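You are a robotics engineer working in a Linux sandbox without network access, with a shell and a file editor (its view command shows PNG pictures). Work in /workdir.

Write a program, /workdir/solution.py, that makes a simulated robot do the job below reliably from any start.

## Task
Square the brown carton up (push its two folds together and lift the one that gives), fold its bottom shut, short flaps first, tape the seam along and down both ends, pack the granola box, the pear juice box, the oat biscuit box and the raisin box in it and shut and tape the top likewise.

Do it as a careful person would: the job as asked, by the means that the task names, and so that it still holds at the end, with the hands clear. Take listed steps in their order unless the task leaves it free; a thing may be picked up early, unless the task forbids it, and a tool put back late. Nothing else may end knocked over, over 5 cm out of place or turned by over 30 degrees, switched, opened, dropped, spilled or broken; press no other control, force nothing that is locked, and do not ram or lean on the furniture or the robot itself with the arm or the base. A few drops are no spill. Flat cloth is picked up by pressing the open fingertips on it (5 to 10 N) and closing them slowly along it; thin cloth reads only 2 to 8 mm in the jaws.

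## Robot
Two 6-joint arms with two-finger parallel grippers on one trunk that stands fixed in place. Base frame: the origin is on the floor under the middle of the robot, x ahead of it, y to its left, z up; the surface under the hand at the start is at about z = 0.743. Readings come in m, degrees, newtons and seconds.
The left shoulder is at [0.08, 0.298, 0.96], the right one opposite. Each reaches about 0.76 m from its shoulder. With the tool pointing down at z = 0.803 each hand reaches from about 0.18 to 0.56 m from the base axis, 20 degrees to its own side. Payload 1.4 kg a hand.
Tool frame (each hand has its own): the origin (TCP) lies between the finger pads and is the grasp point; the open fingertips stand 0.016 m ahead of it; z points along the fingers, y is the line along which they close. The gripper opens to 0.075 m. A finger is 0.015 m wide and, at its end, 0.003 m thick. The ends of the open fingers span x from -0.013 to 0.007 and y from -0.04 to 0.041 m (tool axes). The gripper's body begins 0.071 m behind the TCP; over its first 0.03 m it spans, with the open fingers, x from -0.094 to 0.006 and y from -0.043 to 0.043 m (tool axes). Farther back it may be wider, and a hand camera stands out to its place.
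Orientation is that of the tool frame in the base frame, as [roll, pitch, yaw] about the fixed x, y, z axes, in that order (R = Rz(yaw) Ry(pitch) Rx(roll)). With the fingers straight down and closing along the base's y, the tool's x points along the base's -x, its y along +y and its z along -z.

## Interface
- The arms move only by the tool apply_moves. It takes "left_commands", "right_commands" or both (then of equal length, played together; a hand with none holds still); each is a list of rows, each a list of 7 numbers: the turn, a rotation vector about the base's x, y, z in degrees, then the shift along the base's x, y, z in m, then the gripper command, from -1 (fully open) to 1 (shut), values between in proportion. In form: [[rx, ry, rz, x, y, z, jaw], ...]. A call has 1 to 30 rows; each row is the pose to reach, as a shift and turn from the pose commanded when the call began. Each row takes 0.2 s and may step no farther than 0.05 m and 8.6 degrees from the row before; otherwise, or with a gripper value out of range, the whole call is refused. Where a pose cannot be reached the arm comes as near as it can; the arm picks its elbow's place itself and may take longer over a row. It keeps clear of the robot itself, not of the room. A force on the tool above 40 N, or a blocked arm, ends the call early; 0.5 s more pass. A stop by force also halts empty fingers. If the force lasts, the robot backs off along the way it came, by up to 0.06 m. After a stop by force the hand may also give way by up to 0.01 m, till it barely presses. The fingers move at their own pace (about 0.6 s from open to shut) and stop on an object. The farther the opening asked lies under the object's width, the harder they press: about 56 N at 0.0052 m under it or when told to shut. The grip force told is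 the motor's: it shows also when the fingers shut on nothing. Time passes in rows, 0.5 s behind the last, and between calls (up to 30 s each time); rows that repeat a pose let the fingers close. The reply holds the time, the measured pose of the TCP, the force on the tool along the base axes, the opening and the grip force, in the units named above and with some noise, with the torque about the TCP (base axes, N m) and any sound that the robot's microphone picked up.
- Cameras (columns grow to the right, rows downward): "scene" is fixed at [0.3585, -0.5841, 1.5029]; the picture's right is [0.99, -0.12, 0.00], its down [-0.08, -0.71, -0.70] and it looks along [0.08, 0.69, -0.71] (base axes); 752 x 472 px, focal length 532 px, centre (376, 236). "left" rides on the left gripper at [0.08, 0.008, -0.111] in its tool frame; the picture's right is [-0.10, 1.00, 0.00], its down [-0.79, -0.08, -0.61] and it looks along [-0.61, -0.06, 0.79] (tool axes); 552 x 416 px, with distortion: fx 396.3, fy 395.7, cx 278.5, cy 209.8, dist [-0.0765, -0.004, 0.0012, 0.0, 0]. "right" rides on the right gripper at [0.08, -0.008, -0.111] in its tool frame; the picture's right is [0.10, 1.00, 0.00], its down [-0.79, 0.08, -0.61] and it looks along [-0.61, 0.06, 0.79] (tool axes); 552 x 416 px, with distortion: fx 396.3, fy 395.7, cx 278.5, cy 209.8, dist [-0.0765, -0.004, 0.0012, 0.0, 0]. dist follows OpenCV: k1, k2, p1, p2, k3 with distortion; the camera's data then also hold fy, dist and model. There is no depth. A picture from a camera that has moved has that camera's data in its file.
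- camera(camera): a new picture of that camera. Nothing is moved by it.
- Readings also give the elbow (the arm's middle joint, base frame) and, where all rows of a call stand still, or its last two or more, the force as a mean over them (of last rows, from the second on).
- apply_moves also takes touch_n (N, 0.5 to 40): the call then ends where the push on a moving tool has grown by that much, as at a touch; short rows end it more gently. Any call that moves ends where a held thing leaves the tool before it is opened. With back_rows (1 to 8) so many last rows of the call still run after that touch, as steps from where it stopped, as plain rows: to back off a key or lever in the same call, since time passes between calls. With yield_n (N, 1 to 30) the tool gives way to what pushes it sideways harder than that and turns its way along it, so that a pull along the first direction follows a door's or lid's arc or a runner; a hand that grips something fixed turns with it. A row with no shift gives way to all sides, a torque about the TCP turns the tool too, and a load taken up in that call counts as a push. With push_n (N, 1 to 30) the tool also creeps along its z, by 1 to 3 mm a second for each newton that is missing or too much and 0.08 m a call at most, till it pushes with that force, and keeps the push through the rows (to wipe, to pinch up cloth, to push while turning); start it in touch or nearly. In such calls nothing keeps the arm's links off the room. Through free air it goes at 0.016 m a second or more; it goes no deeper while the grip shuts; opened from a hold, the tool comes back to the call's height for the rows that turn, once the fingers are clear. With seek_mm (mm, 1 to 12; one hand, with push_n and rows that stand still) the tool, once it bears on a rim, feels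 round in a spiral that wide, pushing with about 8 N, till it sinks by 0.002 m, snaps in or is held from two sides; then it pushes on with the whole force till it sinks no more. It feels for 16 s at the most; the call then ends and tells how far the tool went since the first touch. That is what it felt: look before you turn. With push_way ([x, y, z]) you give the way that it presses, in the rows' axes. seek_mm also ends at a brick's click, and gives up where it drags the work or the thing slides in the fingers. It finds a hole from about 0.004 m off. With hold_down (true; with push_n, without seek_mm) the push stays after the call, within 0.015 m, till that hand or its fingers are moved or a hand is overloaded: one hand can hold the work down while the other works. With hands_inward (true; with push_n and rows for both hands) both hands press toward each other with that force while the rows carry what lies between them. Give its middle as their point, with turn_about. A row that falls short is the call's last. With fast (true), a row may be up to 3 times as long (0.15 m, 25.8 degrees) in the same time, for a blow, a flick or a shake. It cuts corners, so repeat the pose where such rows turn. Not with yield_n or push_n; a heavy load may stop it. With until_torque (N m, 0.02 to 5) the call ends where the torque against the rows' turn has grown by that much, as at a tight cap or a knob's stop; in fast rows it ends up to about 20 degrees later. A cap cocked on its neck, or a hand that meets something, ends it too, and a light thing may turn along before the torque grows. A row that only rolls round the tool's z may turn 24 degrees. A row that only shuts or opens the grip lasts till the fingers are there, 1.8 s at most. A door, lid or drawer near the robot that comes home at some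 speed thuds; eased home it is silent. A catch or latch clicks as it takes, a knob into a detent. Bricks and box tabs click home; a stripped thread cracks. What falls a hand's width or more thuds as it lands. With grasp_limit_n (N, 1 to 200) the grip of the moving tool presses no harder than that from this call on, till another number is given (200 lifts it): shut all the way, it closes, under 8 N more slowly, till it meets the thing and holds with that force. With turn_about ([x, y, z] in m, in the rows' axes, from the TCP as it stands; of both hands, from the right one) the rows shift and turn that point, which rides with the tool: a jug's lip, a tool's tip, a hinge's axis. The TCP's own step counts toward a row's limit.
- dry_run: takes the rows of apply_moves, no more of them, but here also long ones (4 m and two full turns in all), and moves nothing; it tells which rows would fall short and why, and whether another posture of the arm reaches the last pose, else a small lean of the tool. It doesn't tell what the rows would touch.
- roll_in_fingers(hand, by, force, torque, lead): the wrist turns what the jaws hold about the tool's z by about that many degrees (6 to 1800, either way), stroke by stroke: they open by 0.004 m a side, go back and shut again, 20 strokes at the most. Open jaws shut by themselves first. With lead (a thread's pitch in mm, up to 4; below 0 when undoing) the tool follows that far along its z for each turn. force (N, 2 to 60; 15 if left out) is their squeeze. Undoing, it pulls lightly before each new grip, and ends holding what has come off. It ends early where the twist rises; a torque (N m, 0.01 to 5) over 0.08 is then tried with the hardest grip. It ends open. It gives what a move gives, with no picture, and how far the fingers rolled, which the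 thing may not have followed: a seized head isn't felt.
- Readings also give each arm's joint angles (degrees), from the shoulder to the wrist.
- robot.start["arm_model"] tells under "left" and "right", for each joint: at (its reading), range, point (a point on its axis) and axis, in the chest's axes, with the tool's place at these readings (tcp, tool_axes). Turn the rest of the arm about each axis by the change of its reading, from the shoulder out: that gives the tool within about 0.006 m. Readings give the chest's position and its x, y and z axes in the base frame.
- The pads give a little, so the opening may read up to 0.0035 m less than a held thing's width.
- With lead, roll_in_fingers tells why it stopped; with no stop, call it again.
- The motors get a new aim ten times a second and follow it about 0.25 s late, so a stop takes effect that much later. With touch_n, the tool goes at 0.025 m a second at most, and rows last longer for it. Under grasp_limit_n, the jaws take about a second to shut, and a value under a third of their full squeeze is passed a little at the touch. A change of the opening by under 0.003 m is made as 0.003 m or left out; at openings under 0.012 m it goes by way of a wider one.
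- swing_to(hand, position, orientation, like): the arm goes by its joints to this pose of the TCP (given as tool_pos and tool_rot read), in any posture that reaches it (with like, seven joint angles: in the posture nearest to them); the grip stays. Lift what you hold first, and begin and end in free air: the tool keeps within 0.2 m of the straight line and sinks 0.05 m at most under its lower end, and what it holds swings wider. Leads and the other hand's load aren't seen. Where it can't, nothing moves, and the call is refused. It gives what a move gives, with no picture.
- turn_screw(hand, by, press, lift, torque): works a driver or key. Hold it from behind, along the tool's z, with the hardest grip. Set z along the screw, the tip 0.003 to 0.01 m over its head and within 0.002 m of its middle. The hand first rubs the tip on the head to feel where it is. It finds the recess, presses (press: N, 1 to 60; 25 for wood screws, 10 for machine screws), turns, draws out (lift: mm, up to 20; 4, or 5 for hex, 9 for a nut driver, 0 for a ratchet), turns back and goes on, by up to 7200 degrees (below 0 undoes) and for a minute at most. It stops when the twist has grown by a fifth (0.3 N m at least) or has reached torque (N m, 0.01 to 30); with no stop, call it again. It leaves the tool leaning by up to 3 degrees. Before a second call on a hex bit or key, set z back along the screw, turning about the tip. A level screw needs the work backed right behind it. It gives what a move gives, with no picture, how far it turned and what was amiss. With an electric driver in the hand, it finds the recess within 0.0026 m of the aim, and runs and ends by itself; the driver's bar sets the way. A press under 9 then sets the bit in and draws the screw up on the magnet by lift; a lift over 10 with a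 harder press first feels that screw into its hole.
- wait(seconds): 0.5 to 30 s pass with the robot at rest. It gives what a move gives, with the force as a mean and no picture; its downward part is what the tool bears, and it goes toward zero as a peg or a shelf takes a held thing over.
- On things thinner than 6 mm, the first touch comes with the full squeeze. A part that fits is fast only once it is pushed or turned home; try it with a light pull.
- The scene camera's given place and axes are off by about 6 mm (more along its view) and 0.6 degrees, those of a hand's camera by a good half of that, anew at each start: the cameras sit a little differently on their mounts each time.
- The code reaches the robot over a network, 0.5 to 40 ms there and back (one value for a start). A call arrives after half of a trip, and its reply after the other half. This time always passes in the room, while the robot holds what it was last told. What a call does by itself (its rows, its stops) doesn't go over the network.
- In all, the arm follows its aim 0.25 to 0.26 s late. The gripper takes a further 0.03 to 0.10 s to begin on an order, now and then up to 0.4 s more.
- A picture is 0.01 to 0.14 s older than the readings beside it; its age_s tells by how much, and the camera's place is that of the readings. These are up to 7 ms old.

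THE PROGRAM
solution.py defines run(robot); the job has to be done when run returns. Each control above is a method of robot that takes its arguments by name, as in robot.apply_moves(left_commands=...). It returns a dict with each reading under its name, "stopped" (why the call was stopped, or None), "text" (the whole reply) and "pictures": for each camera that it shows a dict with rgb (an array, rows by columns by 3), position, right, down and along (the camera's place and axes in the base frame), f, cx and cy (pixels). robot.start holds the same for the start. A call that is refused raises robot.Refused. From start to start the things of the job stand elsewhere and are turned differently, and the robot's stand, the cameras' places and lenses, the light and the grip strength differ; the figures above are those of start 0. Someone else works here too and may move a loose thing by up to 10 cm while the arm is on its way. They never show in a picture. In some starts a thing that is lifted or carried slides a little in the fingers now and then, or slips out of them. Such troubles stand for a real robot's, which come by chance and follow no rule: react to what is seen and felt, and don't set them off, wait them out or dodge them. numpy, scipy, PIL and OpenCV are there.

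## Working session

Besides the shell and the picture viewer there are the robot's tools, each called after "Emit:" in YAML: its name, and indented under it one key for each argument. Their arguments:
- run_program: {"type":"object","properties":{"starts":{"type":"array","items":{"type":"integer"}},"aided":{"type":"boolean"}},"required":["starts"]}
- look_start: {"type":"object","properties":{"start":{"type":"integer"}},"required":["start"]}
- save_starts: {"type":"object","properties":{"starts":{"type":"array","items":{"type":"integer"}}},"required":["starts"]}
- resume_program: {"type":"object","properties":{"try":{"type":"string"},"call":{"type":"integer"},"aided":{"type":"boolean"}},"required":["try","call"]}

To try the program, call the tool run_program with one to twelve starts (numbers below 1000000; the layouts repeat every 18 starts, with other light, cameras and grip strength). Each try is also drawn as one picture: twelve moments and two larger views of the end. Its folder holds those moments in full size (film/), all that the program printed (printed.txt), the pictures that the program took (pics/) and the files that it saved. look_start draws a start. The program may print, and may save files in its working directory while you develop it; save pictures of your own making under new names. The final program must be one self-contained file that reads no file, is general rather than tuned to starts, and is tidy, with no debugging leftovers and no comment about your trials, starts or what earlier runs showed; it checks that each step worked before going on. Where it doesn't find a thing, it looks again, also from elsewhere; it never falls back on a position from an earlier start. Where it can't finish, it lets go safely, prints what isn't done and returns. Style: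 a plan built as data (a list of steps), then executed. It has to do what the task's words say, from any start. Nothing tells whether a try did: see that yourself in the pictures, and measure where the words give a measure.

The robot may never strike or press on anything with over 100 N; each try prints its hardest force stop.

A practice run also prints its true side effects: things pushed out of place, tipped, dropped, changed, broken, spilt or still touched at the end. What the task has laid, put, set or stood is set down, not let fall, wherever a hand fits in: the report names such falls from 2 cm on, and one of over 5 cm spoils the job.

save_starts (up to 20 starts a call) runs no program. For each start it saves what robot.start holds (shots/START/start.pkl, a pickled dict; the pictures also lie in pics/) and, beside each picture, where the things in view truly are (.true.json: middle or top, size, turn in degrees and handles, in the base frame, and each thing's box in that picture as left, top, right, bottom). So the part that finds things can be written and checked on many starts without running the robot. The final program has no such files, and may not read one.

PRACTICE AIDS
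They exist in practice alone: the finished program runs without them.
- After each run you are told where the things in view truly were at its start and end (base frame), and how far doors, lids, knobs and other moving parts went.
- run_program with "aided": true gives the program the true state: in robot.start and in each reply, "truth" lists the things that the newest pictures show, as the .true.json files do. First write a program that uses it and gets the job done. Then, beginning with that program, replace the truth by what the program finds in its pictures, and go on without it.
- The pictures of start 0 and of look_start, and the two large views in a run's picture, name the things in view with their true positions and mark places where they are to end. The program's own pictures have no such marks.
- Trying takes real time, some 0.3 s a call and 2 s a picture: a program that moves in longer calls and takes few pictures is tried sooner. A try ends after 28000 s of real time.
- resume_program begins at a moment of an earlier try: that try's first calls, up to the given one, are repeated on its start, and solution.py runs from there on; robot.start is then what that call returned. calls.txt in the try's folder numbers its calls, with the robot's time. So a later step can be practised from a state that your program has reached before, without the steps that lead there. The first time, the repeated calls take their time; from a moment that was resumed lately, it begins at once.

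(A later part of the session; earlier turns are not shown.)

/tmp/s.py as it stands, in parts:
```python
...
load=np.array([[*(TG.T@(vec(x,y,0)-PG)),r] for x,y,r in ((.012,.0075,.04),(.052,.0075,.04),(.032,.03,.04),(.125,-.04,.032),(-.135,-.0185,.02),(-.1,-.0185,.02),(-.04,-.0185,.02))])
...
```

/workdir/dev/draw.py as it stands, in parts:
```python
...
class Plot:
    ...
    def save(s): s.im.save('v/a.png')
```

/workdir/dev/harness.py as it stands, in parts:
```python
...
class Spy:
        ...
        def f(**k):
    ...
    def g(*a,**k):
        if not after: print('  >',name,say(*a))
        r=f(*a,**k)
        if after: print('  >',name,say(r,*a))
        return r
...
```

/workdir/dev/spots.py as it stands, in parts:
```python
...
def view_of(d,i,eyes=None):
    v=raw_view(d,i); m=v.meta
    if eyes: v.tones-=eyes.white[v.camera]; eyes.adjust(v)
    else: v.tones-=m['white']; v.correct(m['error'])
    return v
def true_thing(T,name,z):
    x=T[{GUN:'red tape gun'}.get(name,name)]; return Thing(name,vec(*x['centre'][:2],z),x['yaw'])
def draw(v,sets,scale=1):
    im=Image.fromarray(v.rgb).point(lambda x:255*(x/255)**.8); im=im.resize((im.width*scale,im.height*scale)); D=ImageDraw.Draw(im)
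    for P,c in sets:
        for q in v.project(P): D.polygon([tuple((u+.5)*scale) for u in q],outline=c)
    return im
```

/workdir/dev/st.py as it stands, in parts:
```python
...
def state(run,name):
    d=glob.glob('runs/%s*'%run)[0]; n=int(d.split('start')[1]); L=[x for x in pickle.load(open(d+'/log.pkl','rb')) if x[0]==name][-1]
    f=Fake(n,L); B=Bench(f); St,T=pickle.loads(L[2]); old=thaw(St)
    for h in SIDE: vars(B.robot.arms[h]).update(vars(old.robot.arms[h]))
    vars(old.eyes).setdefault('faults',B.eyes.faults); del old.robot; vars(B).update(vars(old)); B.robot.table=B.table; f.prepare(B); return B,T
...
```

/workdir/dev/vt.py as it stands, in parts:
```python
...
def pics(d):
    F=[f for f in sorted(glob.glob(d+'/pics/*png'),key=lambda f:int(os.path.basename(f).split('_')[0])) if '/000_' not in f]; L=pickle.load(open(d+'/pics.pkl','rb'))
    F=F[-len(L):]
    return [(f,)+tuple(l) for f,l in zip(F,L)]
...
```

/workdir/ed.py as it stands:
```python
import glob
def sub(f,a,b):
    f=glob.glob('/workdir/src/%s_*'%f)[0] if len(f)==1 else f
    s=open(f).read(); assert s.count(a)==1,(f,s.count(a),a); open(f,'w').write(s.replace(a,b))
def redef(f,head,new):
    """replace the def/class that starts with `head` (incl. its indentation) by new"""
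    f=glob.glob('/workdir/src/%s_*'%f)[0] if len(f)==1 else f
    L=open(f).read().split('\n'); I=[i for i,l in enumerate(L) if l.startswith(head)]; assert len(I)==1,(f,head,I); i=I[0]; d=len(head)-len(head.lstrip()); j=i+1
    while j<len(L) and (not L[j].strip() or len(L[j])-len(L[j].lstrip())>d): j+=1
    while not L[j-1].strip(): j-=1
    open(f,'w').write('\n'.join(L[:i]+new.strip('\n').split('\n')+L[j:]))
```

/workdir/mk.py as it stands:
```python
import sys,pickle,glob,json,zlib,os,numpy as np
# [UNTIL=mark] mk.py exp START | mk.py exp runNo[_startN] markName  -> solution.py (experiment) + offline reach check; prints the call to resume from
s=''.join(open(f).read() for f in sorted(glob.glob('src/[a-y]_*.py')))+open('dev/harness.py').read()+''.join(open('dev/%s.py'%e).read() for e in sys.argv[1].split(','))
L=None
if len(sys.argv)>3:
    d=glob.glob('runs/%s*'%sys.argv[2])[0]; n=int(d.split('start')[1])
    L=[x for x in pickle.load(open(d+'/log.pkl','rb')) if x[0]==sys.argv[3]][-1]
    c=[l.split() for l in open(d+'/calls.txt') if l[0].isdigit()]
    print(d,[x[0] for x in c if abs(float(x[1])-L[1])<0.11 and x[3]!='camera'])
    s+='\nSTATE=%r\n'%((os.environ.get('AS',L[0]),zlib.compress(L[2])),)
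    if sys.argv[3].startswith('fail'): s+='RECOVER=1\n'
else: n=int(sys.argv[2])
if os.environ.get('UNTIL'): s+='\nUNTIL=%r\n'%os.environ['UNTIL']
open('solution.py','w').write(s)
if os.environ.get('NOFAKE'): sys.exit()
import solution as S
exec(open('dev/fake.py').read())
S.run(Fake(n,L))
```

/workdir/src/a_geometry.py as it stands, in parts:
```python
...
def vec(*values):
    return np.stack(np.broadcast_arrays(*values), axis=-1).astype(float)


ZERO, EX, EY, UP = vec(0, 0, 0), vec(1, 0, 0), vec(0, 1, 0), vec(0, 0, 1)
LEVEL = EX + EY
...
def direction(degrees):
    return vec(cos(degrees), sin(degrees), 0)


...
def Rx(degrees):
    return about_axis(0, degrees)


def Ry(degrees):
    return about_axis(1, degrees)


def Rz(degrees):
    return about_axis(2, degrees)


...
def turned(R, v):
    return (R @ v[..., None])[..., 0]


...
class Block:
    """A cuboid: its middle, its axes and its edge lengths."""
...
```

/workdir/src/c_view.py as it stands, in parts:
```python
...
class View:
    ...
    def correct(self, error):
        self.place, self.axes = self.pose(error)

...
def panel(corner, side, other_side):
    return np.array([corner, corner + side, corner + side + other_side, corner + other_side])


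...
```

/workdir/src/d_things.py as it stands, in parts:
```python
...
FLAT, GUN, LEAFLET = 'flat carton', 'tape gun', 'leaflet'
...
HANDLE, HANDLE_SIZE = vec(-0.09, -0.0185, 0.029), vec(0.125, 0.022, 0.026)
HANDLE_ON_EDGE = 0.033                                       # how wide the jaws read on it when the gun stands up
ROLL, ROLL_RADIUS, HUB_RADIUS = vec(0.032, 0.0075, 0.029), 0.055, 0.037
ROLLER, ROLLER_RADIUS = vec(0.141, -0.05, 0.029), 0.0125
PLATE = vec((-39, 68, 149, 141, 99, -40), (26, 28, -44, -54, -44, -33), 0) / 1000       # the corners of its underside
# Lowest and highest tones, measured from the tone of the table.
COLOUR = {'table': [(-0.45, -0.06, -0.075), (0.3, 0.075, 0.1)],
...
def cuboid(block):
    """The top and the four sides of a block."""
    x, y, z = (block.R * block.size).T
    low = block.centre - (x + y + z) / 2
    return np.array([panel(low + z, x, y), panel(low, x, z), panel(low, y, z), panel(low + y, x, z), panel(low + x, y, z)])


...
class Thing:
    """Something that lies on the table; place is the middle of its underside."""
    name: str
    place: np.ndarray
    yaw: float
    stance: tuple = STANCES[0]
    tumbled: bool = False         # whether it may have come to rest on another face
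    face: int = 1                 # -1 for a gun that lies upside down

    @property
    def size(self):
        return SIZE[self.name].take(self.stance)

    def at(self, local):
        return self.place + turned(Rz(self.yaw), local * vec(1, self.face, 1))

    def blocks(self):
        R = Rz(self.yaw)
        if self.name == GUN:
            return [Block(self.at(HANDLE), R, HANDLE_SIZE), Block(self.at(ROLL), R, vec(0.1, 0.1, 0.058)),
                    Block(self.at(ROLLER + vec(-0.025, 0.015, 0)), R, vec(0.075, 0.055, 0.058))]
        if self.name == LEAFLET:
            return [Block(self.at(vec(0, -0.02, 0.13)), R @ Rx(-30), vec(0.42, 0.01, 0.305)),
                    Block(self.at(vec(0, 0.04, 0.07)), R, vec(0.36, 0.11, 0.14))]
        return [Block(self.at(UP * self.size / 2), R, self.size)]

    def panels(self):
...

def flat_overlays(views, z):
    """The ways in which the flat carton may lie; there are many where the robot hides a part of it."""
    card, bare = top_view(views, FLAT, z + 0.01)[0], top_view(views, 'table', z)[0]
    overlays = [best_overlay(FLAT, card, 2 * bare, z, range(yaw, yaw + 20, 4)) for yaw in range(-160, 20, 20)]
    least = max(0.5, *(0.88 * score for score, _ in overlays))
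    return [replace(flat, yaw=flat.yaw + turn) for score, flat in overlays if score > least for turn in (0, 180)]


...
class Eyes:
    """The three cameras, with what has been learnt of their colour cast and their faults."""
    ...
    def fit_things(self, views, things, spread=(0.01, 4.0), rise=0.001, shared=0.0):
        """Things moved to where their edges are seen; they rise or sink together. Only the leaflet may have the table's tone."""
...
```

```bash
cd /workdir; sed -n '/^def panel/,$p' src/c_view.py; sed -n '/^class View/,/def error_from/p' src/c_view.py | head -30; grep -l "pics.pkl" dev/*.py *.py; cat dev/spots.py dev/ov.py | head -60
```

```text
def panel(corner, side, other_side):
    return np.array([corner, corner + side, corner + side + other_side, corner + other_side])


def behind(panels, eye, points, margin=0.004):
    """Which points are hidden from the eye by one of the rectangular panels."""
    corner, a, b = panels[:, 0], panels[:, 1] - panels[:, 0], panels[:, 3] - panels[:, 0]
    normal, rays = np.cross(a, b), points - eye
    share = np.sum((corner - eye) * normal, axis=1) / (rays @ normal.T + 1e-15)
    hit = eye + rays[:, None] * share[..., None] - corner
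    inside = [np.abs(np.sum(hit * side, axis=-1) / np.sum(side * side, axis=-1) - 0.5) < 0.5 for side in (a, b)]
    ahead = (1 - share) * np.linalg.norm(rays, axis=1, keepdims=True) > margin
    return np.any(inside[0] & inside[1] & (share > 0) & ahead, axis=1)


class Edges:
    """Short pieces of the panels' edges that a view shows, each with the steps in tone found across it."""

    def __init__(self, view, panels, error, likeness, reach):
        self.view = view
        starts, ends = panels.reshape(-1, 3), np.roll(panels, -1, axis=1).reshape(-1, 3)
        length = np.linalg.norm(view.project(starts, error) - view.project(ends, error), axis=1)
        count = np.clip(np.rint(length / 20), 1, 9).astype(int) * (length > 7)
        edge = np.repeat(np.arange(len(count)), count)
        share = np.concatenate([(np.arange(n) + 0.5) / max(n, 1) for n in count])
        spread = share[:, None] + np.linspace(-0.4, 0.4, 7) / count[edge, None]
        points = starts[edge, None] + (ends - starts)[edge, None] * spread[..., None]
        moved = copy.copy(view)
        moved.correct(error)
        probes = points[:, ::3].reshape(-1, 3)
        seen = (moved.shows(probes) & ~behind(panels, moved.place, probes)).reshape(-1, 3).all(axis=1)
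        middles = points[:, 3]
        twin = np.triu(np.linalg.norm(middles[:, None] - middles, axis=-1) < 0.003, 1)
        seen &= ~np.any(twin & seen[:, None], axis=0)
        self.edge, self.share = edge[seen], share[seen]
        self.normal, self.found, self.weight = np.zeros((0, 2)), np.zeros((0, 4)), np.zeros((0, 4))
        if seen.any():
            self.search(moved.project(points[seen]), moved.project(panels.mean(axis=1))[self.edge // 4], likeness, reach)

    def search(self, pixels, inner, likeness, reach):
        way = pixels[:, -1] - pixels[:, 0]
        normal = way[:, ::-1] * (1, -1) / np.linalg.norm(way, axis=1, keepdims=True)
        self.normal = normal * np.where(np.sum(normal * (pixels[:, 3] - inner), axis=1) < 0, -1, 1)[:, None]
        offsets = np.arange(-reach - 4, reach + 5)
        grid = (pixels[:, :, None] + self.normal[:, None, None] * offsets[:, None]).reshape(-1, len(offsets), 2)
        tones = sample(self.view.tones, grid).reshape(len(pixels), 7, -1, 3).mean(axis=1)
        free = sample(self.view.free, grid).reshape(len(pixels), 7, -1).min(axis=1)[:, 4:-4]
        step = np.linalg.norm((tones[:, 4:-2] + tones[:, 5:-1] - tones[:, 2:-4] - tones[:, 1:-5]) * (0.5, 1, 1), axis=-1)
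        before, here, after = step[:, :-2], step[:, 1:-1], step[:, 2:]
        weight = (here > before) * (here >= after) * free * here ** 2 / (here ** 2 + 0.16 ** 2)
        weight = weight * (0.15 + 0.85 * likeness(tones[:, 1:-7]))
        exact = offsets[4:-4] + np.clip(0.5 * (after - before) / np.maximum(2 * here - before - after, 1e-6), -0.5, 0.5)
        best = np.argsort(-weight, axis=1)[:, :4]
        self.weight = np.take_along_axis(weight, best, axis=1)
        self.found = np.take_along_axis(exact, best, axis=1) + np.sum(pixels[:, 3] * self.normal, axis=1, keepdims=True)

    def expected(self, panels, error):
        start, end = panels.reshape(-1, 3)[self.edge], np.roll(panels, -1, axis=1).reshape(-1, 3)[self.edge]
        return np.sum(self.view.project(start + (end - start) * self.share[:, None], error) * self.normal, axis=1)


@dataclass
class Fit:
    values: np.ndarray      # the model's parameters
    errors: np.ndarray      # the pose error of each view
    support: float          # the share of the expected edges that were found
    evidence: float         # how many pieces of edge were found


def agree(slopes, found, weight, trials, blurs):
    """Pull trial solutions toward the nearest steps in tone; gives the best one and how well each piece fits."""
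    for blur in blurs:
        miss = found - (trials @ slopes.T)[..., None]
        match = weight * np.exp(-0.5 * (miss / blur) ** 2)
        total = match.sum(axis=-1)
        score = np.log(0.25 + np.minimum(total, 1)).sum(axis=1) - 0.5 * np.sum(trials ** 2, axis=1)
        keep = np.argsort(-score)[:24]
        trust = match[keep] / (0.25 + total[keep, :, None]) / blur ** 2
        normal = (slopes.T * trust.sum(axis=-1)[:, None]) @ slopes + np.eye(slopes.shape[1])
        trials = np.linalg.solve(normal, (np.sum(trust * found, axis=-1) @ slopes)[..., None])[..., 0]
    return trials[0], np.minimum(total[keep[0]], 1)


def fit_model(views, model, start, doubt, view_doubt, likeness):
    """Fit model(values) -> panels to the edges in views, along with the views' own pose errors.

    doubt is the standard deviation of each value; view_doubt maps unit unknowns to the views' errors.
    """
    count = len(start)
    scale = linalg.block_diag(np.diag(doubt), view_doubt)
    origin = np.r_[start, np.zeros(6 * len(views))]
    nudges = np.r_[np.asarray(doubt) * 0.01 + 1e-9, np.tile(np.repeat([0.01, 1e-4], 3), len(views))]
    unknown, match = np.zeros(scale.shape[1]), np.zeros(1)
    for reach, tries, blurs in ((36, 500, (9, 8, 7, 6, 5, 4, 3, 2.5, 2, 2)), (14, 60, (5, 4, 3, 2, 1.5, 1.5)),
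                                (5, 0, (2, 1.5, 1.5))):
        x = origin + scale @ unknown
        panels, errors = model(x[:count]), x[count:].reshape(-1, 6)
        edges = [Edges(view, panels, error, likeness, reach) for view, error in zip(views, errors)]
        now = [e.expected(panels, error) for e, error in zip(edges, errors)]
        if sum(map(len, now)) < 4:
            return Fit(x[:count], errors, 0.0, 0.0)
        nudged = [model(x[:count] + nudge) for nudge in np.diag(nudges[:count])]
        by_value = np.vstack([np.array([e.expected(p, error) - n for p in nudged]).T
                              for e, error, n in zip(edges, errors, now)])
        by_error = linalg.block_diag(*[np.array([e.expected(panels, error + d) - n for d in np.diag(nudges[-6:])]).T
                                       for e, error, n in zip(edges, errors, now)])
        slopes = np.hstack([by_value, by_error]) / nudges @ scale
        found = np.vstack([e.found for e in edges]) + (slopes @ unknown - np.concatenate(now))[:, None]
        scatter = np.random.default_rng(0).normal(0, reach / 36, (tries, len(unknown)))
        unknown, match = agree(slopes, found, np.vstack([e.weight for e in edges]),
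                               np.vstack([unknown, unknown + scatter]), blurs)
    x = origin + scale @ unknown
    return Fit(x[:count], x[count:].reshape(-1, 6), float(match.mean()), float(match.sum()))
class View:
    """A picture with its camera. Its tones are logarithms: brightness, red over green, green over blue."""

    def __init__(self, camera, picture, balls, read=None, opening=0.0):
        self.camera, self.balls, self.read = camera, balls, read
        self.given = vec(*picture['position']), unit(np.array([picture[k] for k in ('right', 'down', 'along')], float)).T
        self.place, self.axes = self.given
        self.focal = vec(picture['f'], picture.get('fy', picture['f']))
        self.middle = vec(picture['cx'], picture['cy']) - 0.5
        self.k1, self.k2 = picture.get('dist', (0, 0))[:2]
        smooth = cv2.GaussianBlur(np.asarray(picture['rgb'], np.float32), (0, 0), 0.8)
        self.tones = np.log(smooth + 10) @ TO_TONES.T
        self.free = np.ones(smooth.shape[:2], np.uint8)
        if camera in SIDE:
            self.free[342:] = 0
            for finger in FINGERS_SHUT + (FINGERS_OPEN - FINGERS_SHUT) * opening / FULL_OPENING:
                outline = np.int32([(278 + (u - 278) * SIDE[camera], v) for u, v in finger])
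                cv2.fillPoly(self.free, [outline], 0)
                cv2.polylines(self.free, [outline], True, 0, 26)

    def pose(self, error):
        """The camera's place and axes with an error (turn, shift; in its own axes) taken into account."""
        pivot = vec(0, -0.005, 0.137) * (self.camera in SIDE)
        axes = self.axes @ from_rotvec(error[:3])
        return self.place + self.axes @ (pivot + error[3:]) - axes @ pivot, axes

    def correct(self, error):
        self.place, self.axes = self.pose(error)

    def error_from(self, faults):
dev/cal1.py
dev/harness.py
dev/ov.py
dev/sv.py
dev/vt.py
pv.py
solution.py
exec(open('dev/st.py').read()); exec(open('dev/ov.py').read())
CAMAX=np.array([[-0.10, -0.79, -0.61], [1.0, -0.08, -0.06], [0.0, -0.61, 0.79]])
def q_of(h,j):
    st=_ST; R0=Rotation.from_euler('xyz',st[h+'_tool_rot'],degrees=True).as_matrix(); ax=lambda j:np.array([j[k] for k in ('right','down','along')],float).T; j0=st['pictures'][h]
    A=CAMAX*(vec(1, SIDE[h], 1)[:, None] * vec(SIDE[h], 1, 1)); U,_,W=np.linalg.svd(ax(j)@A.T); R=U@W
    return inverse(h,vec(*j['position'])-R@vec(.08,.008*SIDE[h],-.111),R)[0]
_ST=pickle.load(open('shots/0/start.pkl','rb'))
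def raw_view(d,i):
    p,j,f=pic_of(d,i); m=p[3]; v=View(p[0],j,m['balls'],(m['read'] if 'read' in m else q_of(p[0],j)) if p[0] in SIDE else None,m['op']); v.rgb=j['rgb']; v.truth=p[2]; v.meta=m; v.t=p[1]; v.j=j; return v
def view_of(d,i,eyes=None):
    v=raw_view(d,i); m=v.meta
    if eyes: v.tones-=eyes.white[v.camera]; eyes.adjust(v)
    else: v.tones-=m['white']; v.correct(m['error'])
    return v
def true_thing(T,name,z):
    x=T[{GUN:'red tape gun'}.get(name,name)]; return Thing(name,vec(*x['centre'][:2],z),x['yaw'])
def draw(v,sets,scale=1):
    im=Image.fromarray(v.rgb).point(lambda x:255*(x/255)**.8); im=im.resize((im.width*scale,im.height*scale)); D=ImageDraw.Draw(im)
    for P,c in sets:
        for q in v.project(P): D.polygon([tuple((u+.5)*scale) for u in q],outline=c)
    return im
# overlay of arm balls on scene pictures: ov([(run,index),...])
import json
from PIL import Image,ImageDraw
def pic_of(d,i):
    P=pickle.load(open(d+'/pics.pkl','rb'))[0]; F=sorted(f for f in glob.glob(d+'/pics/*.png') if '/000_' not in f); F=F[len(F)-len(P):]
    j=json.load(open(F[i][:-3]+'json')); j['rgb']=np.array(Image.open(F[i]).convert('RGB')); return P[i],j,F[i]
def ov(L,s=2,W=200,cols=4):
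    M=Image.new('RGB',(W*s*cols,W*s*-(-len(L)//cols)))
    for k,(run,i) in enumerate(L):
        p,j,f=pic_of(glob.glob('runs/%s*'%run)[0],i); v=View('scene',j,p[3]['balls']); v.correct(p[3]['error']); b=p[3]['balls']
        c=v.project(b[-8,:3]).astype(int); im=Image.fromarray(j['rgb']).point(lambda x:255*(x/255)**.6).crop((*(c-W//2),*(c+W//2))).resize((W*s,W*s),Image.LANCZOS); D=ImageDraw.Draw(im)
        for x in b[len(b)//2+10:]:
            u=(v.project(x[:3])-c+W//2)*s; r=x[3]*v.focal[0]/((x[:3]-v.place)@v.axes[:,2])*s; D.ellipse((*(u-r),*(u+r)),outline='cyan')
        D.text((2,2),f[5:],fill='yellow'); M.paste(im,(k%cols*W*s,k//cols*W*s))
    M.save('v/a.png')
```

```bash
cd /workdir && grep -n "face" src/[d-y]_*.py | grep -v "^src/d_\|faces\|surface" | cut -c1-150; ls -d runs/15[2-7]_*; python3 - <<'E'
exec(open('ed.py').read())
sub('d',"""HANDLE_ON_EDGE = 0.033                                       # how wide the jaws read on it when the gun stands up
""","")
sub('d',"""# Lowest and highest tones""","""ON_EDGE = {90: (6.4, 0.046), -90: (22, 0.05)}    # for a gun rolled onto its roller or its roll: its rise and its height
# Lowest and highest tones""")
sub('d',"""    face: int = 1                 # -1 for a gun that lies upside down
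""","""    face: int = 1                 # -1 for a gun that lies upside down
    edge: int = 0                 # how far a gun that stands on edge has rolled
""")
sub('d',"""    def blocks(self):
        R = Rz(self.yaw)
        if self.name == GUN:
            return [Block(self.at(HANDLE), R, HANDLE_SIZE), Block(self.at(ROLL), R, vec(0.1, 0.1, 0.058)),
                    Block(self.at(ROLLER + vec(-0.025, 0.015, 0)), R, vec(0.075, 0.055, 0.058))]
""","""    def blocks(self):
        R = Rz(self.yaw)
        if self.edge:
            rise, height = ON_EDGE[self.edge]
            R, level = R @ Ry(-rise) @ Rx(self.edge), Thing(GUN, -ROLL * UP, 0)
            return [Block(self.at(height * UP) + R @ part.centre, R, np.maximum(part.size, 0.03 * UP)) for part in level.blocks()]
        if self.name == GUN:
            return [Block(self.at(HANDLE), R, HANDLE_SIZE), Block(self.at(ROLL), R, vec(0.1, 0.1, 0.058)),
                    Block(self.at(ROLLER + vec(-0.025, 0.015, 0)), R, vec(0.075, 0.055, 0.058))]
""")
sub('d',"""        if self.name == GUN:
            circles =""","""        if self.edge:
            handle, roll, _ = self.blocks()
            arc = roll.centre + ROLL_RADIUS * turned(Rz(self.yaw) @ Rx(90), direction(np.linspace(0, 180, 9)))
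            return np.array([*cuboid(handle), *(panel(a + side, b - a, -side / 50) for a, b in zip(arc, arc[1:])
                                                for side in np.outer((-0.024, 0.024), roll.R[:, 2]))])
        if self.name == GUN:
            circles =""")
sub('d',"""def flat_overlays(views, z):""",'''def same_handle(gun, **changes):
    """The gun at rest in another way, with its handle where it is."""
    other = replace(gun, **changes)
    return replace(other, place=other.place + (gun.blocks()[0].centre - other.blocks()[0].centre) * LEVEL)


def flat_overlays(views, z):''')
E
cat > dev/t.py <<'E'
exec(open('dev/spots.py').read())
d='runs/176_start284'; P=pickle.load(open(d+'/pics.pkl','rb'))[0]; z=state('176_start284','end')[0].z
I=[i for i,p in enumerate(P) if p[0]=='right' and 'red tape gun' in p[2]]; print([(i,round(P[i][1])) for i in I])
M=Image.new('RGB',(552*3,416*2))
for k,i in enumerate([I[j] for j in (1,3,4,5,9,10)]):
    v=view_of(d,i); g=replace(true_thing(v.truth,GUN,z),edge=90); (f,),fit=Eyes().fit_things([v],[g],(0.008,8))
    print(i,fit.support,fit.evidence,(f.place-g.place).round(3),f.yaw-g.yaw); v.correct(fit.errors[0]); M.paste(draw(v,[(f.panels(),'cyan')]),(k%3*552,k//3*416))
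M.resize((1242,624)).save('v/a.png')
E
NOFAKE=1 python3 mk.py p 14; python3 -c "exec(open('dev/t.py').read())"
```

```text
src/j_handle.py:38:    mirror = vec(1, thing.face, 1)
src/j_handle.py:78:    tipped = (seen.stance, seen.face) != (thing.stance, thing.face)
src/k_tape.py:118:    parts = np.array([replace(guns, face=face).at(part)
src/k_tape.py:119:                      for face in {1, guns.face} for part in (HANDLE - 0.02 * EX, ROLL, ROLLER)])
src/k_tape.py:181:    gun, grasp = replace(gun, face=1, tumbled=True), replace(grasp, R=TAPING.R)
src/k_tape.py:185:    if bench.things[GUN].face < 0:
src/k_tape.py:192:    if gun.face < 0 or ease_of(bench, 'right', gun, TAPING)[0] < 0.002:
src/k_tape.py:194:        guns = Thing(GUN, vec(x, y, bench.z), yaw, face=gun.face)
src/k_tape.py:195:        spare = np.minimum(ease_of(bench, 'right', replace(guns, face=1), TAPING), room_round_gun(bench, guns))
src/k_tape.py:197:    if gun.face < 0:
src/k_tape.py:203:    if bench.things[GUN].face < 0:
runs/152_start251
runs/153_start251
runs/154_start251
runs/155_start251
runs/156_start251
runs/157_start251
[(9, 609), (11, 611), (13, 613), (18, 621), (20, 624), (24, 638), (32, 649), (34, 651), (36, 653), (41, 661), (43, 664), (47, 678), (52, 699), (57, 721), (65, 731), (67, 734), (74, 744), (76, 747), (83, 781), (85, 785), (90, 811), (98, 822), (100, 824), (107, 834), (109, 837)]
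11 0.7308127950268576 12.423817515456578 [ 0.002 -0.004  0.   ] 0.07906583278771961
18 0.6951284024191243 26.414879291926724 [ 0.005 -0.004 -0.   ] 1.2813452127961256
20 0.8867394213351127 11.527612477356465 [ 0.002 -0.002  0.   ] -0.5049460319599817
24 0.7684877374802292 20.74916891196619 [ 0.002 -0.006  0.   ] -0.1926509032807857
41 0.6969062052053575 26.482435797803586 [ 0.005 -0.003 -0.   ] 1.3636643978771232
43 0.8916040098771624 16.940476187666086 [ 0.003 -0.004  0.   ] -0.2788489479084575
```

View /workdir/v/a.png

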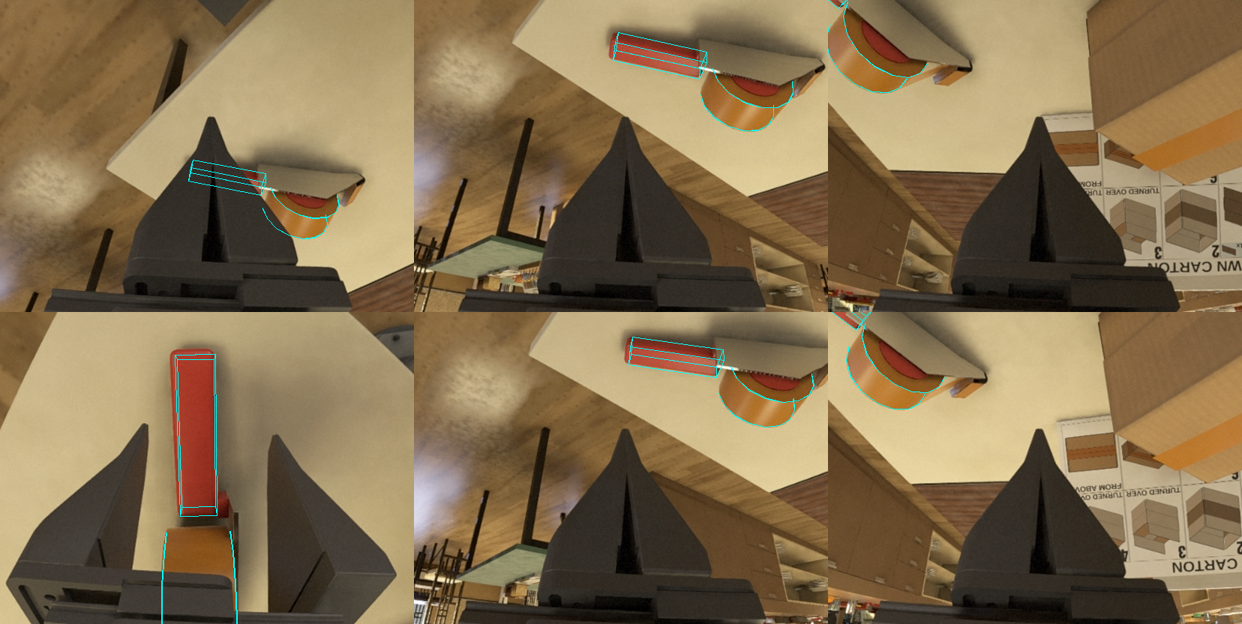

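```bash
cd /workdir && cat src/d_things.py && cat dev/t.py
```

```text
# ---------------------------------------------------------------- the things and how they look

LENGTH, WIDTH, HEIGHT, FLAP = 0.244, 0.174, 0.101, 0.085     # the carton, between its creases
CARD = 0.0035
TABLE_SIZE = vec(0.7, 1.2, 0.2)
FLAT, GUN, LEAFLET = 'flat carton', 'tape gun', 'leaflet'
BOXES = ['granola box', 'pear juice box', 'oat biscuit box', 'raisin box']
SIZE = {'granola box': vec(0.095, 0.055, 0.036), 'pear juice box': vec(0.09, 0.05, 0.036),
        'oat biscuit box': vec(0.10, 0.052, 0.03), 'raisin box': vec(0.07, 0.048, 0.024),
        FLAT: vec(0.41, 0.27, 0.013), GUN: vec(0.307, 0.125, 0.058), LEAFLET: vec(0.42, 0.193, 0.265)}
STANCES = (0, 1, 2), (0, 2, 1), (1, 2, 0)                    # the order of a box's sizes when flat, on its side and on its end
# Parts of the gun as it lies on its side: x runs from the handle to the head, y toward the roll.
HANDLE, HANDLE_SIZE = vec(-0.09, -0.0185, 0.029), vec(0.125, 0.022, 0.026)
HANDLE_BREADTH = 0.035                                       # along z, with its rounded edges
ROLL, ROLL_RADIUS, HUB_RADIUS = vec(0.032, 0.0075, 0.029), 0.055, 0.037
ROLLER, ROLLER_RADIUS = vec(0.141, -0.05, 0.029), 0.0125
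PLATE = vec((-39, 68, 149, 141, 99, -40), (26, 28, -44, -54, -44, -33), 0) / 1000       # the corners of its underside
ON_EDGE = {90: (6.4, 0.046), -90: (22, 0.05)}    # for a gun rolled onto its roller or its roll: its rise and its height
# Lowest and highest tones, measured from the tone of the table.
COLOUR = {'table': [(-0.45, -0.06, -0.075), (0.3, 0.075, 0.1)],
          'card': [(-1.9, 0.08, 0.05), (0.0, 0.36, 0.5)],
          FLAT: [(-0.85, 0.11, 0.12), (-0.1, 0.27, 0.38)],
          GUN: [(-2, 0.29, -0.16), (0.3, 2, 0.15)],
          'granola box': [(-2, 0.2, 0.66), (0.3, 0.6, 2)],
          'pear juice box': [(-2, -1, 0.1), (0.3, -0.16, 2)],
          'oat biscuit box': [(-2, -1, -1), (0.3, -0.15, -0.32)],
          'raisin box': [(-2, 0.22, -1.2), (0.3, 1.2, -0.24)]}
SHADED_COLOUR = {'granola box': [(-2.6, 0.4, 0.45), (0.3, 0.9, 2)],
                 'pear juice box': [(-2.6, -1, 0.17), (0.3, -0.03, 2)],
                 'oat biscuit box': [(-2.5, -1, -1), (0.3, 0.03, -0.15)],
                 'raisin box': [(-2.4, 0.38, -1.2), (0.3, 1.2, -0.05)]}


def looks_like(name, tones, colours=COLOUR):
    low, high = colours[name]
    return np.all((tones > low) & (tones < high), axis=-1)


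def cuboid(block):
    """The top and the four sides of a block."""
    x, y, z = (block.R * block.size).T
    low = block.centre - (x + y + z) / 2
    return np.array([panel(low + z, x, y), panel(low, x, z), panel(low, y, z), panel(low + y, x, z), panel(low + x, y, z)])


def rim(corners):
    """A level outline, made of narrow panels; its corners go anticlockwise."""
    sides = np.roll(corners, -1, axis=0) - corners
    return np.array([panel(corner, side, 0.0005 * np.cross(UP, unit(side))) for corner, side in zip(corners, sides)])


@dataclass
class Thing:
    """Something that lies on the table; place is the middle of its underside."""
    name: str
    place: np.ndarray
    yaw: float
    stance: tuple = STANCES[0]
    tumbled: bool = False         # whether it may have come to rest on another face
    face: int = 1                 # -1 for a gun that lies upside down
    edge: int = 0                 # how far a gun that stands on edge has rolled

    @property
    def size(self):
        return SIZE[self.name].take(self.stance)

    def at(self, local):
        return self.place + turned(Rz(self.yaw), local * vec(1, self.face, 1))

    def blocks(self):
        R = Rz(self.yaw)
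        if self.edge:
            rise, height = ON_EDGE[self.edge]
            R = R @ Ry(-rise) @ Rx(self.edge)
            return [Block(self.at(height * UP) + R @ part.centre, R, np.maximum(part.size, HANDLE_BREADTH * UP))
                    for part in Thing(GUN, -ROLL * UP, 0).blocks()]
        if self.name == GUN:
            return [Block(self.at(HANDLE), R, HANDLE_SIZE), Block(self.at(ROLL), R, vec(0.1, 0.1, 0.058)),
                    Block(self.at(ROLLER + vec(-0.025, 0.015, 0)), R, vec(0.075, 0.055, 0.058))]
        if self.name == LEAFLET:
            return [Block(self.at(vec(0, -0.02, 0.13)), R @ Rx(-30), vec(0.42, 0.01, 0.305)),
                    Block(self.at(vec(0, 0.04, 0.07)), R, vec(0.36, 0.11, 0.14))]
        return [Block(self.at(UP * self.size / 2), R, self.size)]

    def panels(self):
        if self.name == FLAT:
            return self.at(np.array([panel(vec(-0.205, -0.132, 0.007), vec(0.166, 0, 0.005), 0.264 * EY),
                                     panel(vec(-0.033, -0.1355, 0.013), 0.236 * EX, 0.271 * EY)]))
        if self.name == LEAFLET:
            return self.at(panel(vec(-0.21, -0.0965, 0.003), 0.42 * EX, vec(0, 0.153, 0.26)))[None]
        if self.edge:
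            handle, roll, _ = self.blocks()
            arc = roll.centre + ROLL_RADIUS * turned(Rz(self.yaw) @ Rx(90), direction(np.linspace(0, 180, 9)))
            return np.array([*cuboid(handle), *(panel(a + side, b - a, -side / 50) for a, b in zip(arc, arc[1:])
                                                for side in np.outer((-0.024, 0.024), roll.R[:, 2]))])
        if self.name == GUN:
            circles = [ROLL + 0.025 * UP + 1.01 * r * direction(np.arange(0, 360, 22.5)) for r in (ROLL_RADIUS, HUB_RADIUS)]
            outlines = circles if self.face > 0 else [PLATE + self.size * UP]
            return np.concatenate([cuboid(self.blocks()[0]), *(rim(self.at(corners)) for corners in outlines)])
        return cuboid(self.blocks()[0])

    def covers(self, points, margin=0.0):
        """Which points of the plan lie on the thing's coloured parts."""
        local = ((points - self.place) @ Rz(self.yaw))[..., :2] * (1, self.face)
        if self.name == GUN:
            hub = (norm(local - ROLL[:2]) < HUB_RADIUS + margin) & ((self.face > 0) | (local[..., 1] > PLATE[0, 1]))
            return hub | np.all(np.abs(local - HANDLE[:2]) < HANDLE_SIZE[:2] / 2 + 0.005 + margin, axis=-1)
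        return np.all(np.abs(local) < self.size[:2] / 2 + margin, axis=-1)


CELL = 0.005
GRID = np.stack(np.meshgrid(np.arange(-0.25, 1.2, CELL), np.arange(-1.0, 0.9, CELL), 0.0, indexing='ij'), axis=-1)[:, :, 0]


def top_view(views, name, z):
    """For each cell of the plan at height z, the share of the views that see a colour there, and their number."""
    cells = GRID + z * UP
    votes, count = np.zeros((2, *GRID.shape[:2]), np.float32)
    for view in views:
        shown = view.shows(cells)
        votes += shown * looks_like(name, sample(view.tones, view.project(cells)))
        count += shown
    return votes / np.maximum(count, 1), count


def best_overlay(name, inside, around, z, yaws, face=1):
    """The thing laid where its outline best separates the map `inside` from the map `around`."""
    half = int(np.linalg.norm(SIZE[name][:2]) / 2 / CELL) + 6
    local = GRID[:2 * half + 1, :2 * half + 1] - GRID[half, half]
    results = []
    for yaw in yaws:
        thing = Thing(name, ZERO, yaw, face=face)
        body = thing.covers(local)
        border = thing.covers(local, 0.025) & ~body
        score = (cv2.filter2D(inside, -1, np.float32(body / body.sum() - 0.5 * border / border.sum()))
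                 + cv2.filter2D(around, -1, np.float32(0.5 * border / border.sum() - 0.5 * body / body.sum())))
        results.append((score.max(), replace(thing, place=GRID.reshape(-1, 3)[score.argmax()] + z * UP)))
    return max(results, key=lambda result: result[0])


def gun_overlay(views, z, face=1):
    red, bare = (top_view(views, name, z + 0.047)[0] for name in (GUN, 'table'))
    return best_overlay(GUN, red, bare, z, range(0, 360, 6), face)


def same_handle(gun, **changes):
    """The gun at rest in another way, with its handle where it is."""
    other = replace(gun, **changes)
    return replace(other, place=other.place + (gun.blocks()[0].centre - other.blocks()[0].centre) * LEVEL)


def flat_overlays(views, z):
    """The ways in which the flat carton may lie; there are many where the robot hides a part of it."""
    card, bare = top_view(views, FLAT, z + 0.01)[0], top_view(views, 'table', z)[0]
    overlays = [best_overlay(FLAT, card, 2 * bare, z, range(yaw, yaw + 20, 4)) for yaw in range(-160, 20, 20)]
    least = max(0.5, *(0.88 * score for score, _ in overlays))
    return [replace(flat, yaw=flat.yaw + turn) for score, flat in overlays if score > least for turn in (0, 180)]


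def table_top(evidence, z):
    """The table's outline, laid where it holds the most evidence of being table."""
    marks, results = np.arange(-1.5, 1.5, 0.01), []
    for yaw in range(-65, 115):
        plan = np.histogram2d(*(GRID.reshape(-1, 3) @ Rz(yaw)).T[:2], marks, weights=evidence.ravel())[0]
        held = cv2.blur(plan, [round(100 * side) for side in TABLE_SIZE[1::-1]])
        middle = vec(*marks[list(np.unravel_index(held.argmax(), held.shape))], z - TABLE_SIZE[2] / 2)
        results.append((held.max(), Block(Rz(yaw) @ middle, Rz(yaw), TABLE_SIZE)))
    return max(results, key=lambda result: result[0])[1]


def patches(view, name, z):
    """Patches of a box's colour that lie on the table: (area, pixel, whether all of it is in view), largest first.

    The roll of tape can have such a colour too; it is told by its red hub.
    """
    mask = cv2.morphologyEx(np.uint8(looks_like(name, view.tones)) * view.free, cv2.MORPH_OPEN, np.ones((2, 2)))
    count, labels = cv2.connectedComponents(cv2.dilate(mask, np.ones((11, 11))))
    found, table, red = [], looks_like('table', view.tones), looks_like(GUN, view.tones)
    for label in np.argsort(-np.bincount(labels[mask > 0], minlength=count))[:min(count - 1, 6)]:
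        hull = cv2.convexHull(np.argwhere((labels == label) & (mask > 0))[:, ::-1])[:, 0]
        ground = view.at_height(hull, z)
        area = cv2.contourArea(np.float32(ground[:, :2]))
        ring = ground.mean(axis=0) + np.array([Rz(a)[:, 0] for a in range(0, 360, 10)]) * 0.085
        on_table = sample(np.uint8(table), view.project(ring)[None])[0][view.shows(ring)]
        hub = red[cv2.dilate(cv2.fillConvexPoly(np.zeros_like(mask), hull, 1), np.ones((21, 21))) > 0].mean() > 0.09
        if 0.0006 < area < 0.016 and on_table.sum() > 0.25 * len(on_table) and ground[:, 0].mean() < 0.95 and not hub:
            whole = view.shows(view.at_height(hull + 3 * np.sign(hull - hull.mean(axis=0)), z)).all()
            found.append((area, (hull.min(axis=0) + hull.max(axis=0)) / 2, whole))
    return sorted(found, key=lambda patch: -patch[0])


# Standard deviations of a camera's faults: the turn and the shift of its mount, and the offsets of its arm's joints.
FAULTS = {'scene': np.repeat((0.45, 0.0045, 0, 0), 3),
          **dict.fromkeys(SIDE, np.r_[np.repeat((0.25, 0.003), 3), 0.45, 0.8, 0.5, 3, 1.5, 3])}


class Eyes:
    """The three cameras, with what has been learnt of their colour cast and their faults."""

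    def __init__(self):
        self.white = {camera: np.zeros(3, np.float32) for camera in FAULTS}
        self.faults = dict.fromkeys(FAULTS, np.r_[np.zeros(6), SAG])

    def adjust(self, view):
        view.place, view.axes = view.given
        view.correct(view.error_from(self.faults[view.camera]))

    def doubt(self, views, shared=0.0):
        """Each view's pose is a little off on its own; `shared` adds a share of the faults that a camera has in all views."""
        own = [np.repeat((0.7, 0.003) if view.camera in SIDE else (0.15, 0.002), 3) for view in views]
        columns = [np.diag(np.concatenate(own)) * (0.4 if shared else 1)]
        for camera, faults in self.faults.items() if shared else ():
            errors = np.array([[view.error_from(faults + nudge) if view.camera == camera else np.zeros(6) for view in views]
                               for nudge in (0, *np.diag(FAULTS[camera]) / 10)])
            columns.append(10 * shared * (errors[1:] - errors[0]).reshape(12, -1).T)
        return np.hstack(columns)

    def learn_faults(self, views, errors, shared):
        """Put down to the cameras' faults what the errors of their views have in common."""
        unknown = np.linalg.pinv(self.doubt(views, shared)) @ errors.ravel()
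        for camera, share in zip(FAULTS, unknown[errors.size:].reshape(-1, 12)):
            self.faults[camera] = self.faults[camera] + shared * FAULTS[camera] * share
        for view in views:
            self.adjust(view)

    def learn_white(self, views, z):
        cells = GRID[110:200:2, 100:260:2].reshape(-1, 3) + z * UP
        for camera in self.white:
            tones = np.vstack([sample(view.tones, view.project(cells)[None])[0][view.shows(cells)]
                               for view in views if view.camera == camera])
            if len(tones) > 100:
                low, high = np.percentile(tones[:, 0], (78, 96))
                self.white[camera] = np.median(tones[(tones[:, 0] >= low) & (tones[:, 0] <= high)], axis=0)
        for view in views:
            view.tones -= self.white[view.camera]

    def align_on_boxes(self, views, z):
        """Rough places of the boxes, and rough errors of the views, from the middles of their colours."""
        sightings = [(i, name, *found[0][1:]) for i, view in enumerate(views) for name in BOXES
                     if (found := patches(view, name, z + 0.02))]
        names = [name for name in BOXES if any(s[1] == name for s in sightings)]
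        first = [np.median([views[i].at_height(pixel, z + 0.02)[:2] for i, n, pixel, _ in sightings if n == name], axis=0)
                 for name in names]
        doubt = self.doubt(views, 1.0)

        def split(x):
            return (dict(zip(names, np.c_[x[doubt.shape[1]:].reshape(-1, 2), [z] * len(names)])),
                    (doubt @ x[:doubt.shape[1]]).reshape(-1, 6))

        def misses(x):
            places, errors = split(x)
            off = np.array([(views[i].project(places[name] + 0.02 * UP, errors[i]) - pixel) / (4 if whole else 20)
                            for i, name, pixel, whole in sightings]).ravel()
            return np.r_[off / (1 + off ** 2 / 4) ** 0.35, x[:doubt.shape[1]]]

        start = np.r_[np.zeros(doubt.shape[1]), np.ravel(first)]
        return split(optimize.least_squares(misses, start, x_scale='jac', max_nfev=15).x)

    def fit_things(self, views, things, spread=(0.01, 4.0), rise=0.001, shared=0.0):
        """Things moved to where their edges are seen; they rise or sink together. Only the leaflet may have the table's tone."""
        def moved(x):
            return [replace(t, place=t.place + vec(dx, dy, x[0]), yaw=t.yaw + turn)
                    for t, (dx, dy, turn) in zip(things, x[1:].reshape(-1, 3))]

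        fit = fit_model(views, lambda x: np.concatenate([t.panels() for t in moved(x)]), np.zeros(1 + 3 * len(things)),
                        [rise] + [spread[0], spread[0], spread[1]] * len(things), self.doubt(views, shared),
                        lambda tones: ~looks_like('table', np.maximum(tones, (-0.4, -9, -9))) | (things[0].name == LEAFLET))
        return moved(fit.values), fit

    def best_of(self, views, guesses, spread, credit=1.0):
        """The best fit from several guesses; that from the first one counts `credit` times as much."""
        results = [self.fit_things(views, [guess], spread) for guess in guesses]
        merits = [fit.evidence * fit.support for _, fit in results]
        things, fit = results[np.argmax([credit * merits[0], *merits[1:]])]
        return things[0], fit

    def locate(self, views, known, z):
        """A box or the gun, found by its colour and fitted by its edges; None where it is not seen."""
        if known.name == GUN:
            guesses = [replace(gun_overlay(views, z, face)[1], tumbled=known.tumbled)
                       for face in ((1, -1) if known.tumbled else (known.face,))]
            guesses += [same_handle(gun, yaw=gun.yaw + 180) for gun in guesses if gun.face < 0]
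            guesses += [same_handle(gun, face=1, edge=edge) for gun in guesses[1:] for edge in ON_EDGE if gun.tumbled]
        else:
            seen = [view.at_height(pixel, z + 0.02) for view in views for _, pixel, _ in patches(view, known.name, z + 0.02)[:2]]
            places = [p for i, p in enumerate(seen) if all(norm(p - earlier) > 0.012 for earlier in seen[:i])]
            guesses = [replace(known, place=p - 0.02 * UP, yaw=yaw, stance=stance)
                       for p in places for yaw in range(0, 180, 30) for stance in STANCES[:None if known.tumbled else 1]]
        credit = 1.0 if known.name != GUN else 1.2 if known.face > 0 else 1.5
        thing, fit = self.best_of(views, [known, *guesses], (0.008, 8), credit)
        least = 0.57 if thing.face > 0 else 0.47           # the gun's shiny plate may mirror the table's tone
        return thing if fit.support > least and fit.evidence > 5 else None

    def survey(self, views, z):
        """Everything on the table, and the table's outline; learns the cameras' errors on the way."""
        self.learn_white(views, z)
        places, rough = self.align_on_boxes(views, z)
        self.learn_faults(views, rough, 1.0)
        for shared in (0.6, 0.4, 0.5, 0.4):
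            things = []
            for name, place in places.items():
                if near := sorted((v for v in views if v.shows(place)), key=lambda v: norm(v.place - place))[:4]:
                    guesses = [Thing(name, place * LEVEL + z * UP, yaw) for yaw in range(0, 180, 30)]
                    things.append(self.best_of(near, guesses, (0.008, 10))[0])
            if guesses := flat_overlays(views, z):
                things.append(self.best_of(views, guesses, (0.015, 4))[0])
            if not things:
                return {}, None
            things, fit = self.fit_things(views, things, (0.008, 3), 0.008, shared)
            self.learn_faults(views, fit.errors, shared)
            places, z = {thing.name: thing.place for thing in things if thing.name in BOXES}, things[0].place[2]
        bare, seen = top_view(views, 'table', z)
        score, gun = gun_overlay(views, z)
        if score > 0.58:
            things.append(self.best_of(views, [gun], (0.008, 5))[0])
        known = np.any([thing.covers(GRID, 0.0 if thing.name == FLAT else 0.03) for thing in things], axis=0)
        table = table_top(np.where(known, 0.3, (2 * bare - 1) * np.minimum(seen, 2) / 2), z)
        strange = np.float32((1 - bare) * (seen > 0) * ~known * (table.distance(GRID + table.centre * UP) < -0.015))
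        score, leaflet = best_overlay(LEAFLET, strange, bare, z, heading(table.R[:, 0]) - vec(82, 90, 98))
        if score > 0.2:
            guesses = [replace(leaflet, place=leaflet.at(vec(x, y, 0))) for x in np.arange(-2, 3) * 0.07 for y in (-0.08, -0.04, 0)]
            things.append(self.best_of(views, guesses, (0.02, 5))[0])
        return {thing.name: thing for thing in things}, table
import os; os.environ['OMP_NUM_THREADS']=os.environ['OPENBLAS_NUM_THREADS']='1'
exec(open('dev/spots.py').read())
import multiprocessing as mp,time
G='red tape gun'; jobs=[]
for run in ('176_start284','153_start251','156_start251','157_start251','135_start1000','135_start215','135_start2011'):
    d='runs/'+run
    if not os.path.exists(d+'/pics.pkl'): continue
    P=pickle.load(open(d+'/pics.pkl','rb'))[0]; c=''.join(p[0][0] for p in P); T='lrs'+'lr'*3+'lrs'+'lr'*3+'lrs'; J=[]; k=0
    while (k:=c.find(T,k))>=0: J.append(list(range(k,k+21))); k+=21
    K=[[i,i+1] for i in range(1,len(c)-1) if c[i:i+2]=='rs' and c[i-1]!='l' and G in P[i][2]]
    jobs+=[(d,j) for j in J[:2]+K[:6]]
def one(a):
    d,I=a; V=[view_of(d,i) for i in I]; t=[v.truth[G] for v in V if G in v.truth][0]; known=thaw(V[0].meta['things'])[GUN]; z=known.place[2]
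    known=Thing(GUN,known.place,known.yaw,tumbled=True,face=getattr(known,'face',1)); E=Eyes(); out={}; f=E.fit_things
    def ft(v,g,*r):
        x=f(v,g,*r); k=(g[0].face,g[0].edge); out[k]=max(out.get(k,(0,0)),(round(x[1].support*x[1].evidence),round(x[1].support,2))); return x
    E.fit_things=ft; t0=time.process_time(); g=E.locate(V,known,z)
    return d[5:],I[0],len(I),'tilt',t['tilt'],'->',g and (g.face,g.edge,((g.place-t['centre'])[:2]*1000).round().tolist(),round(wrap(g.yaw-t['yaw']))),[out[k] for k in ((1,0),(-1,0),(1,90),(1,-90))],round(time.process_time()-t0,1)
with mp.Pool(2) as p:
    for r in p.imap(one,jobs): print(*r)
```

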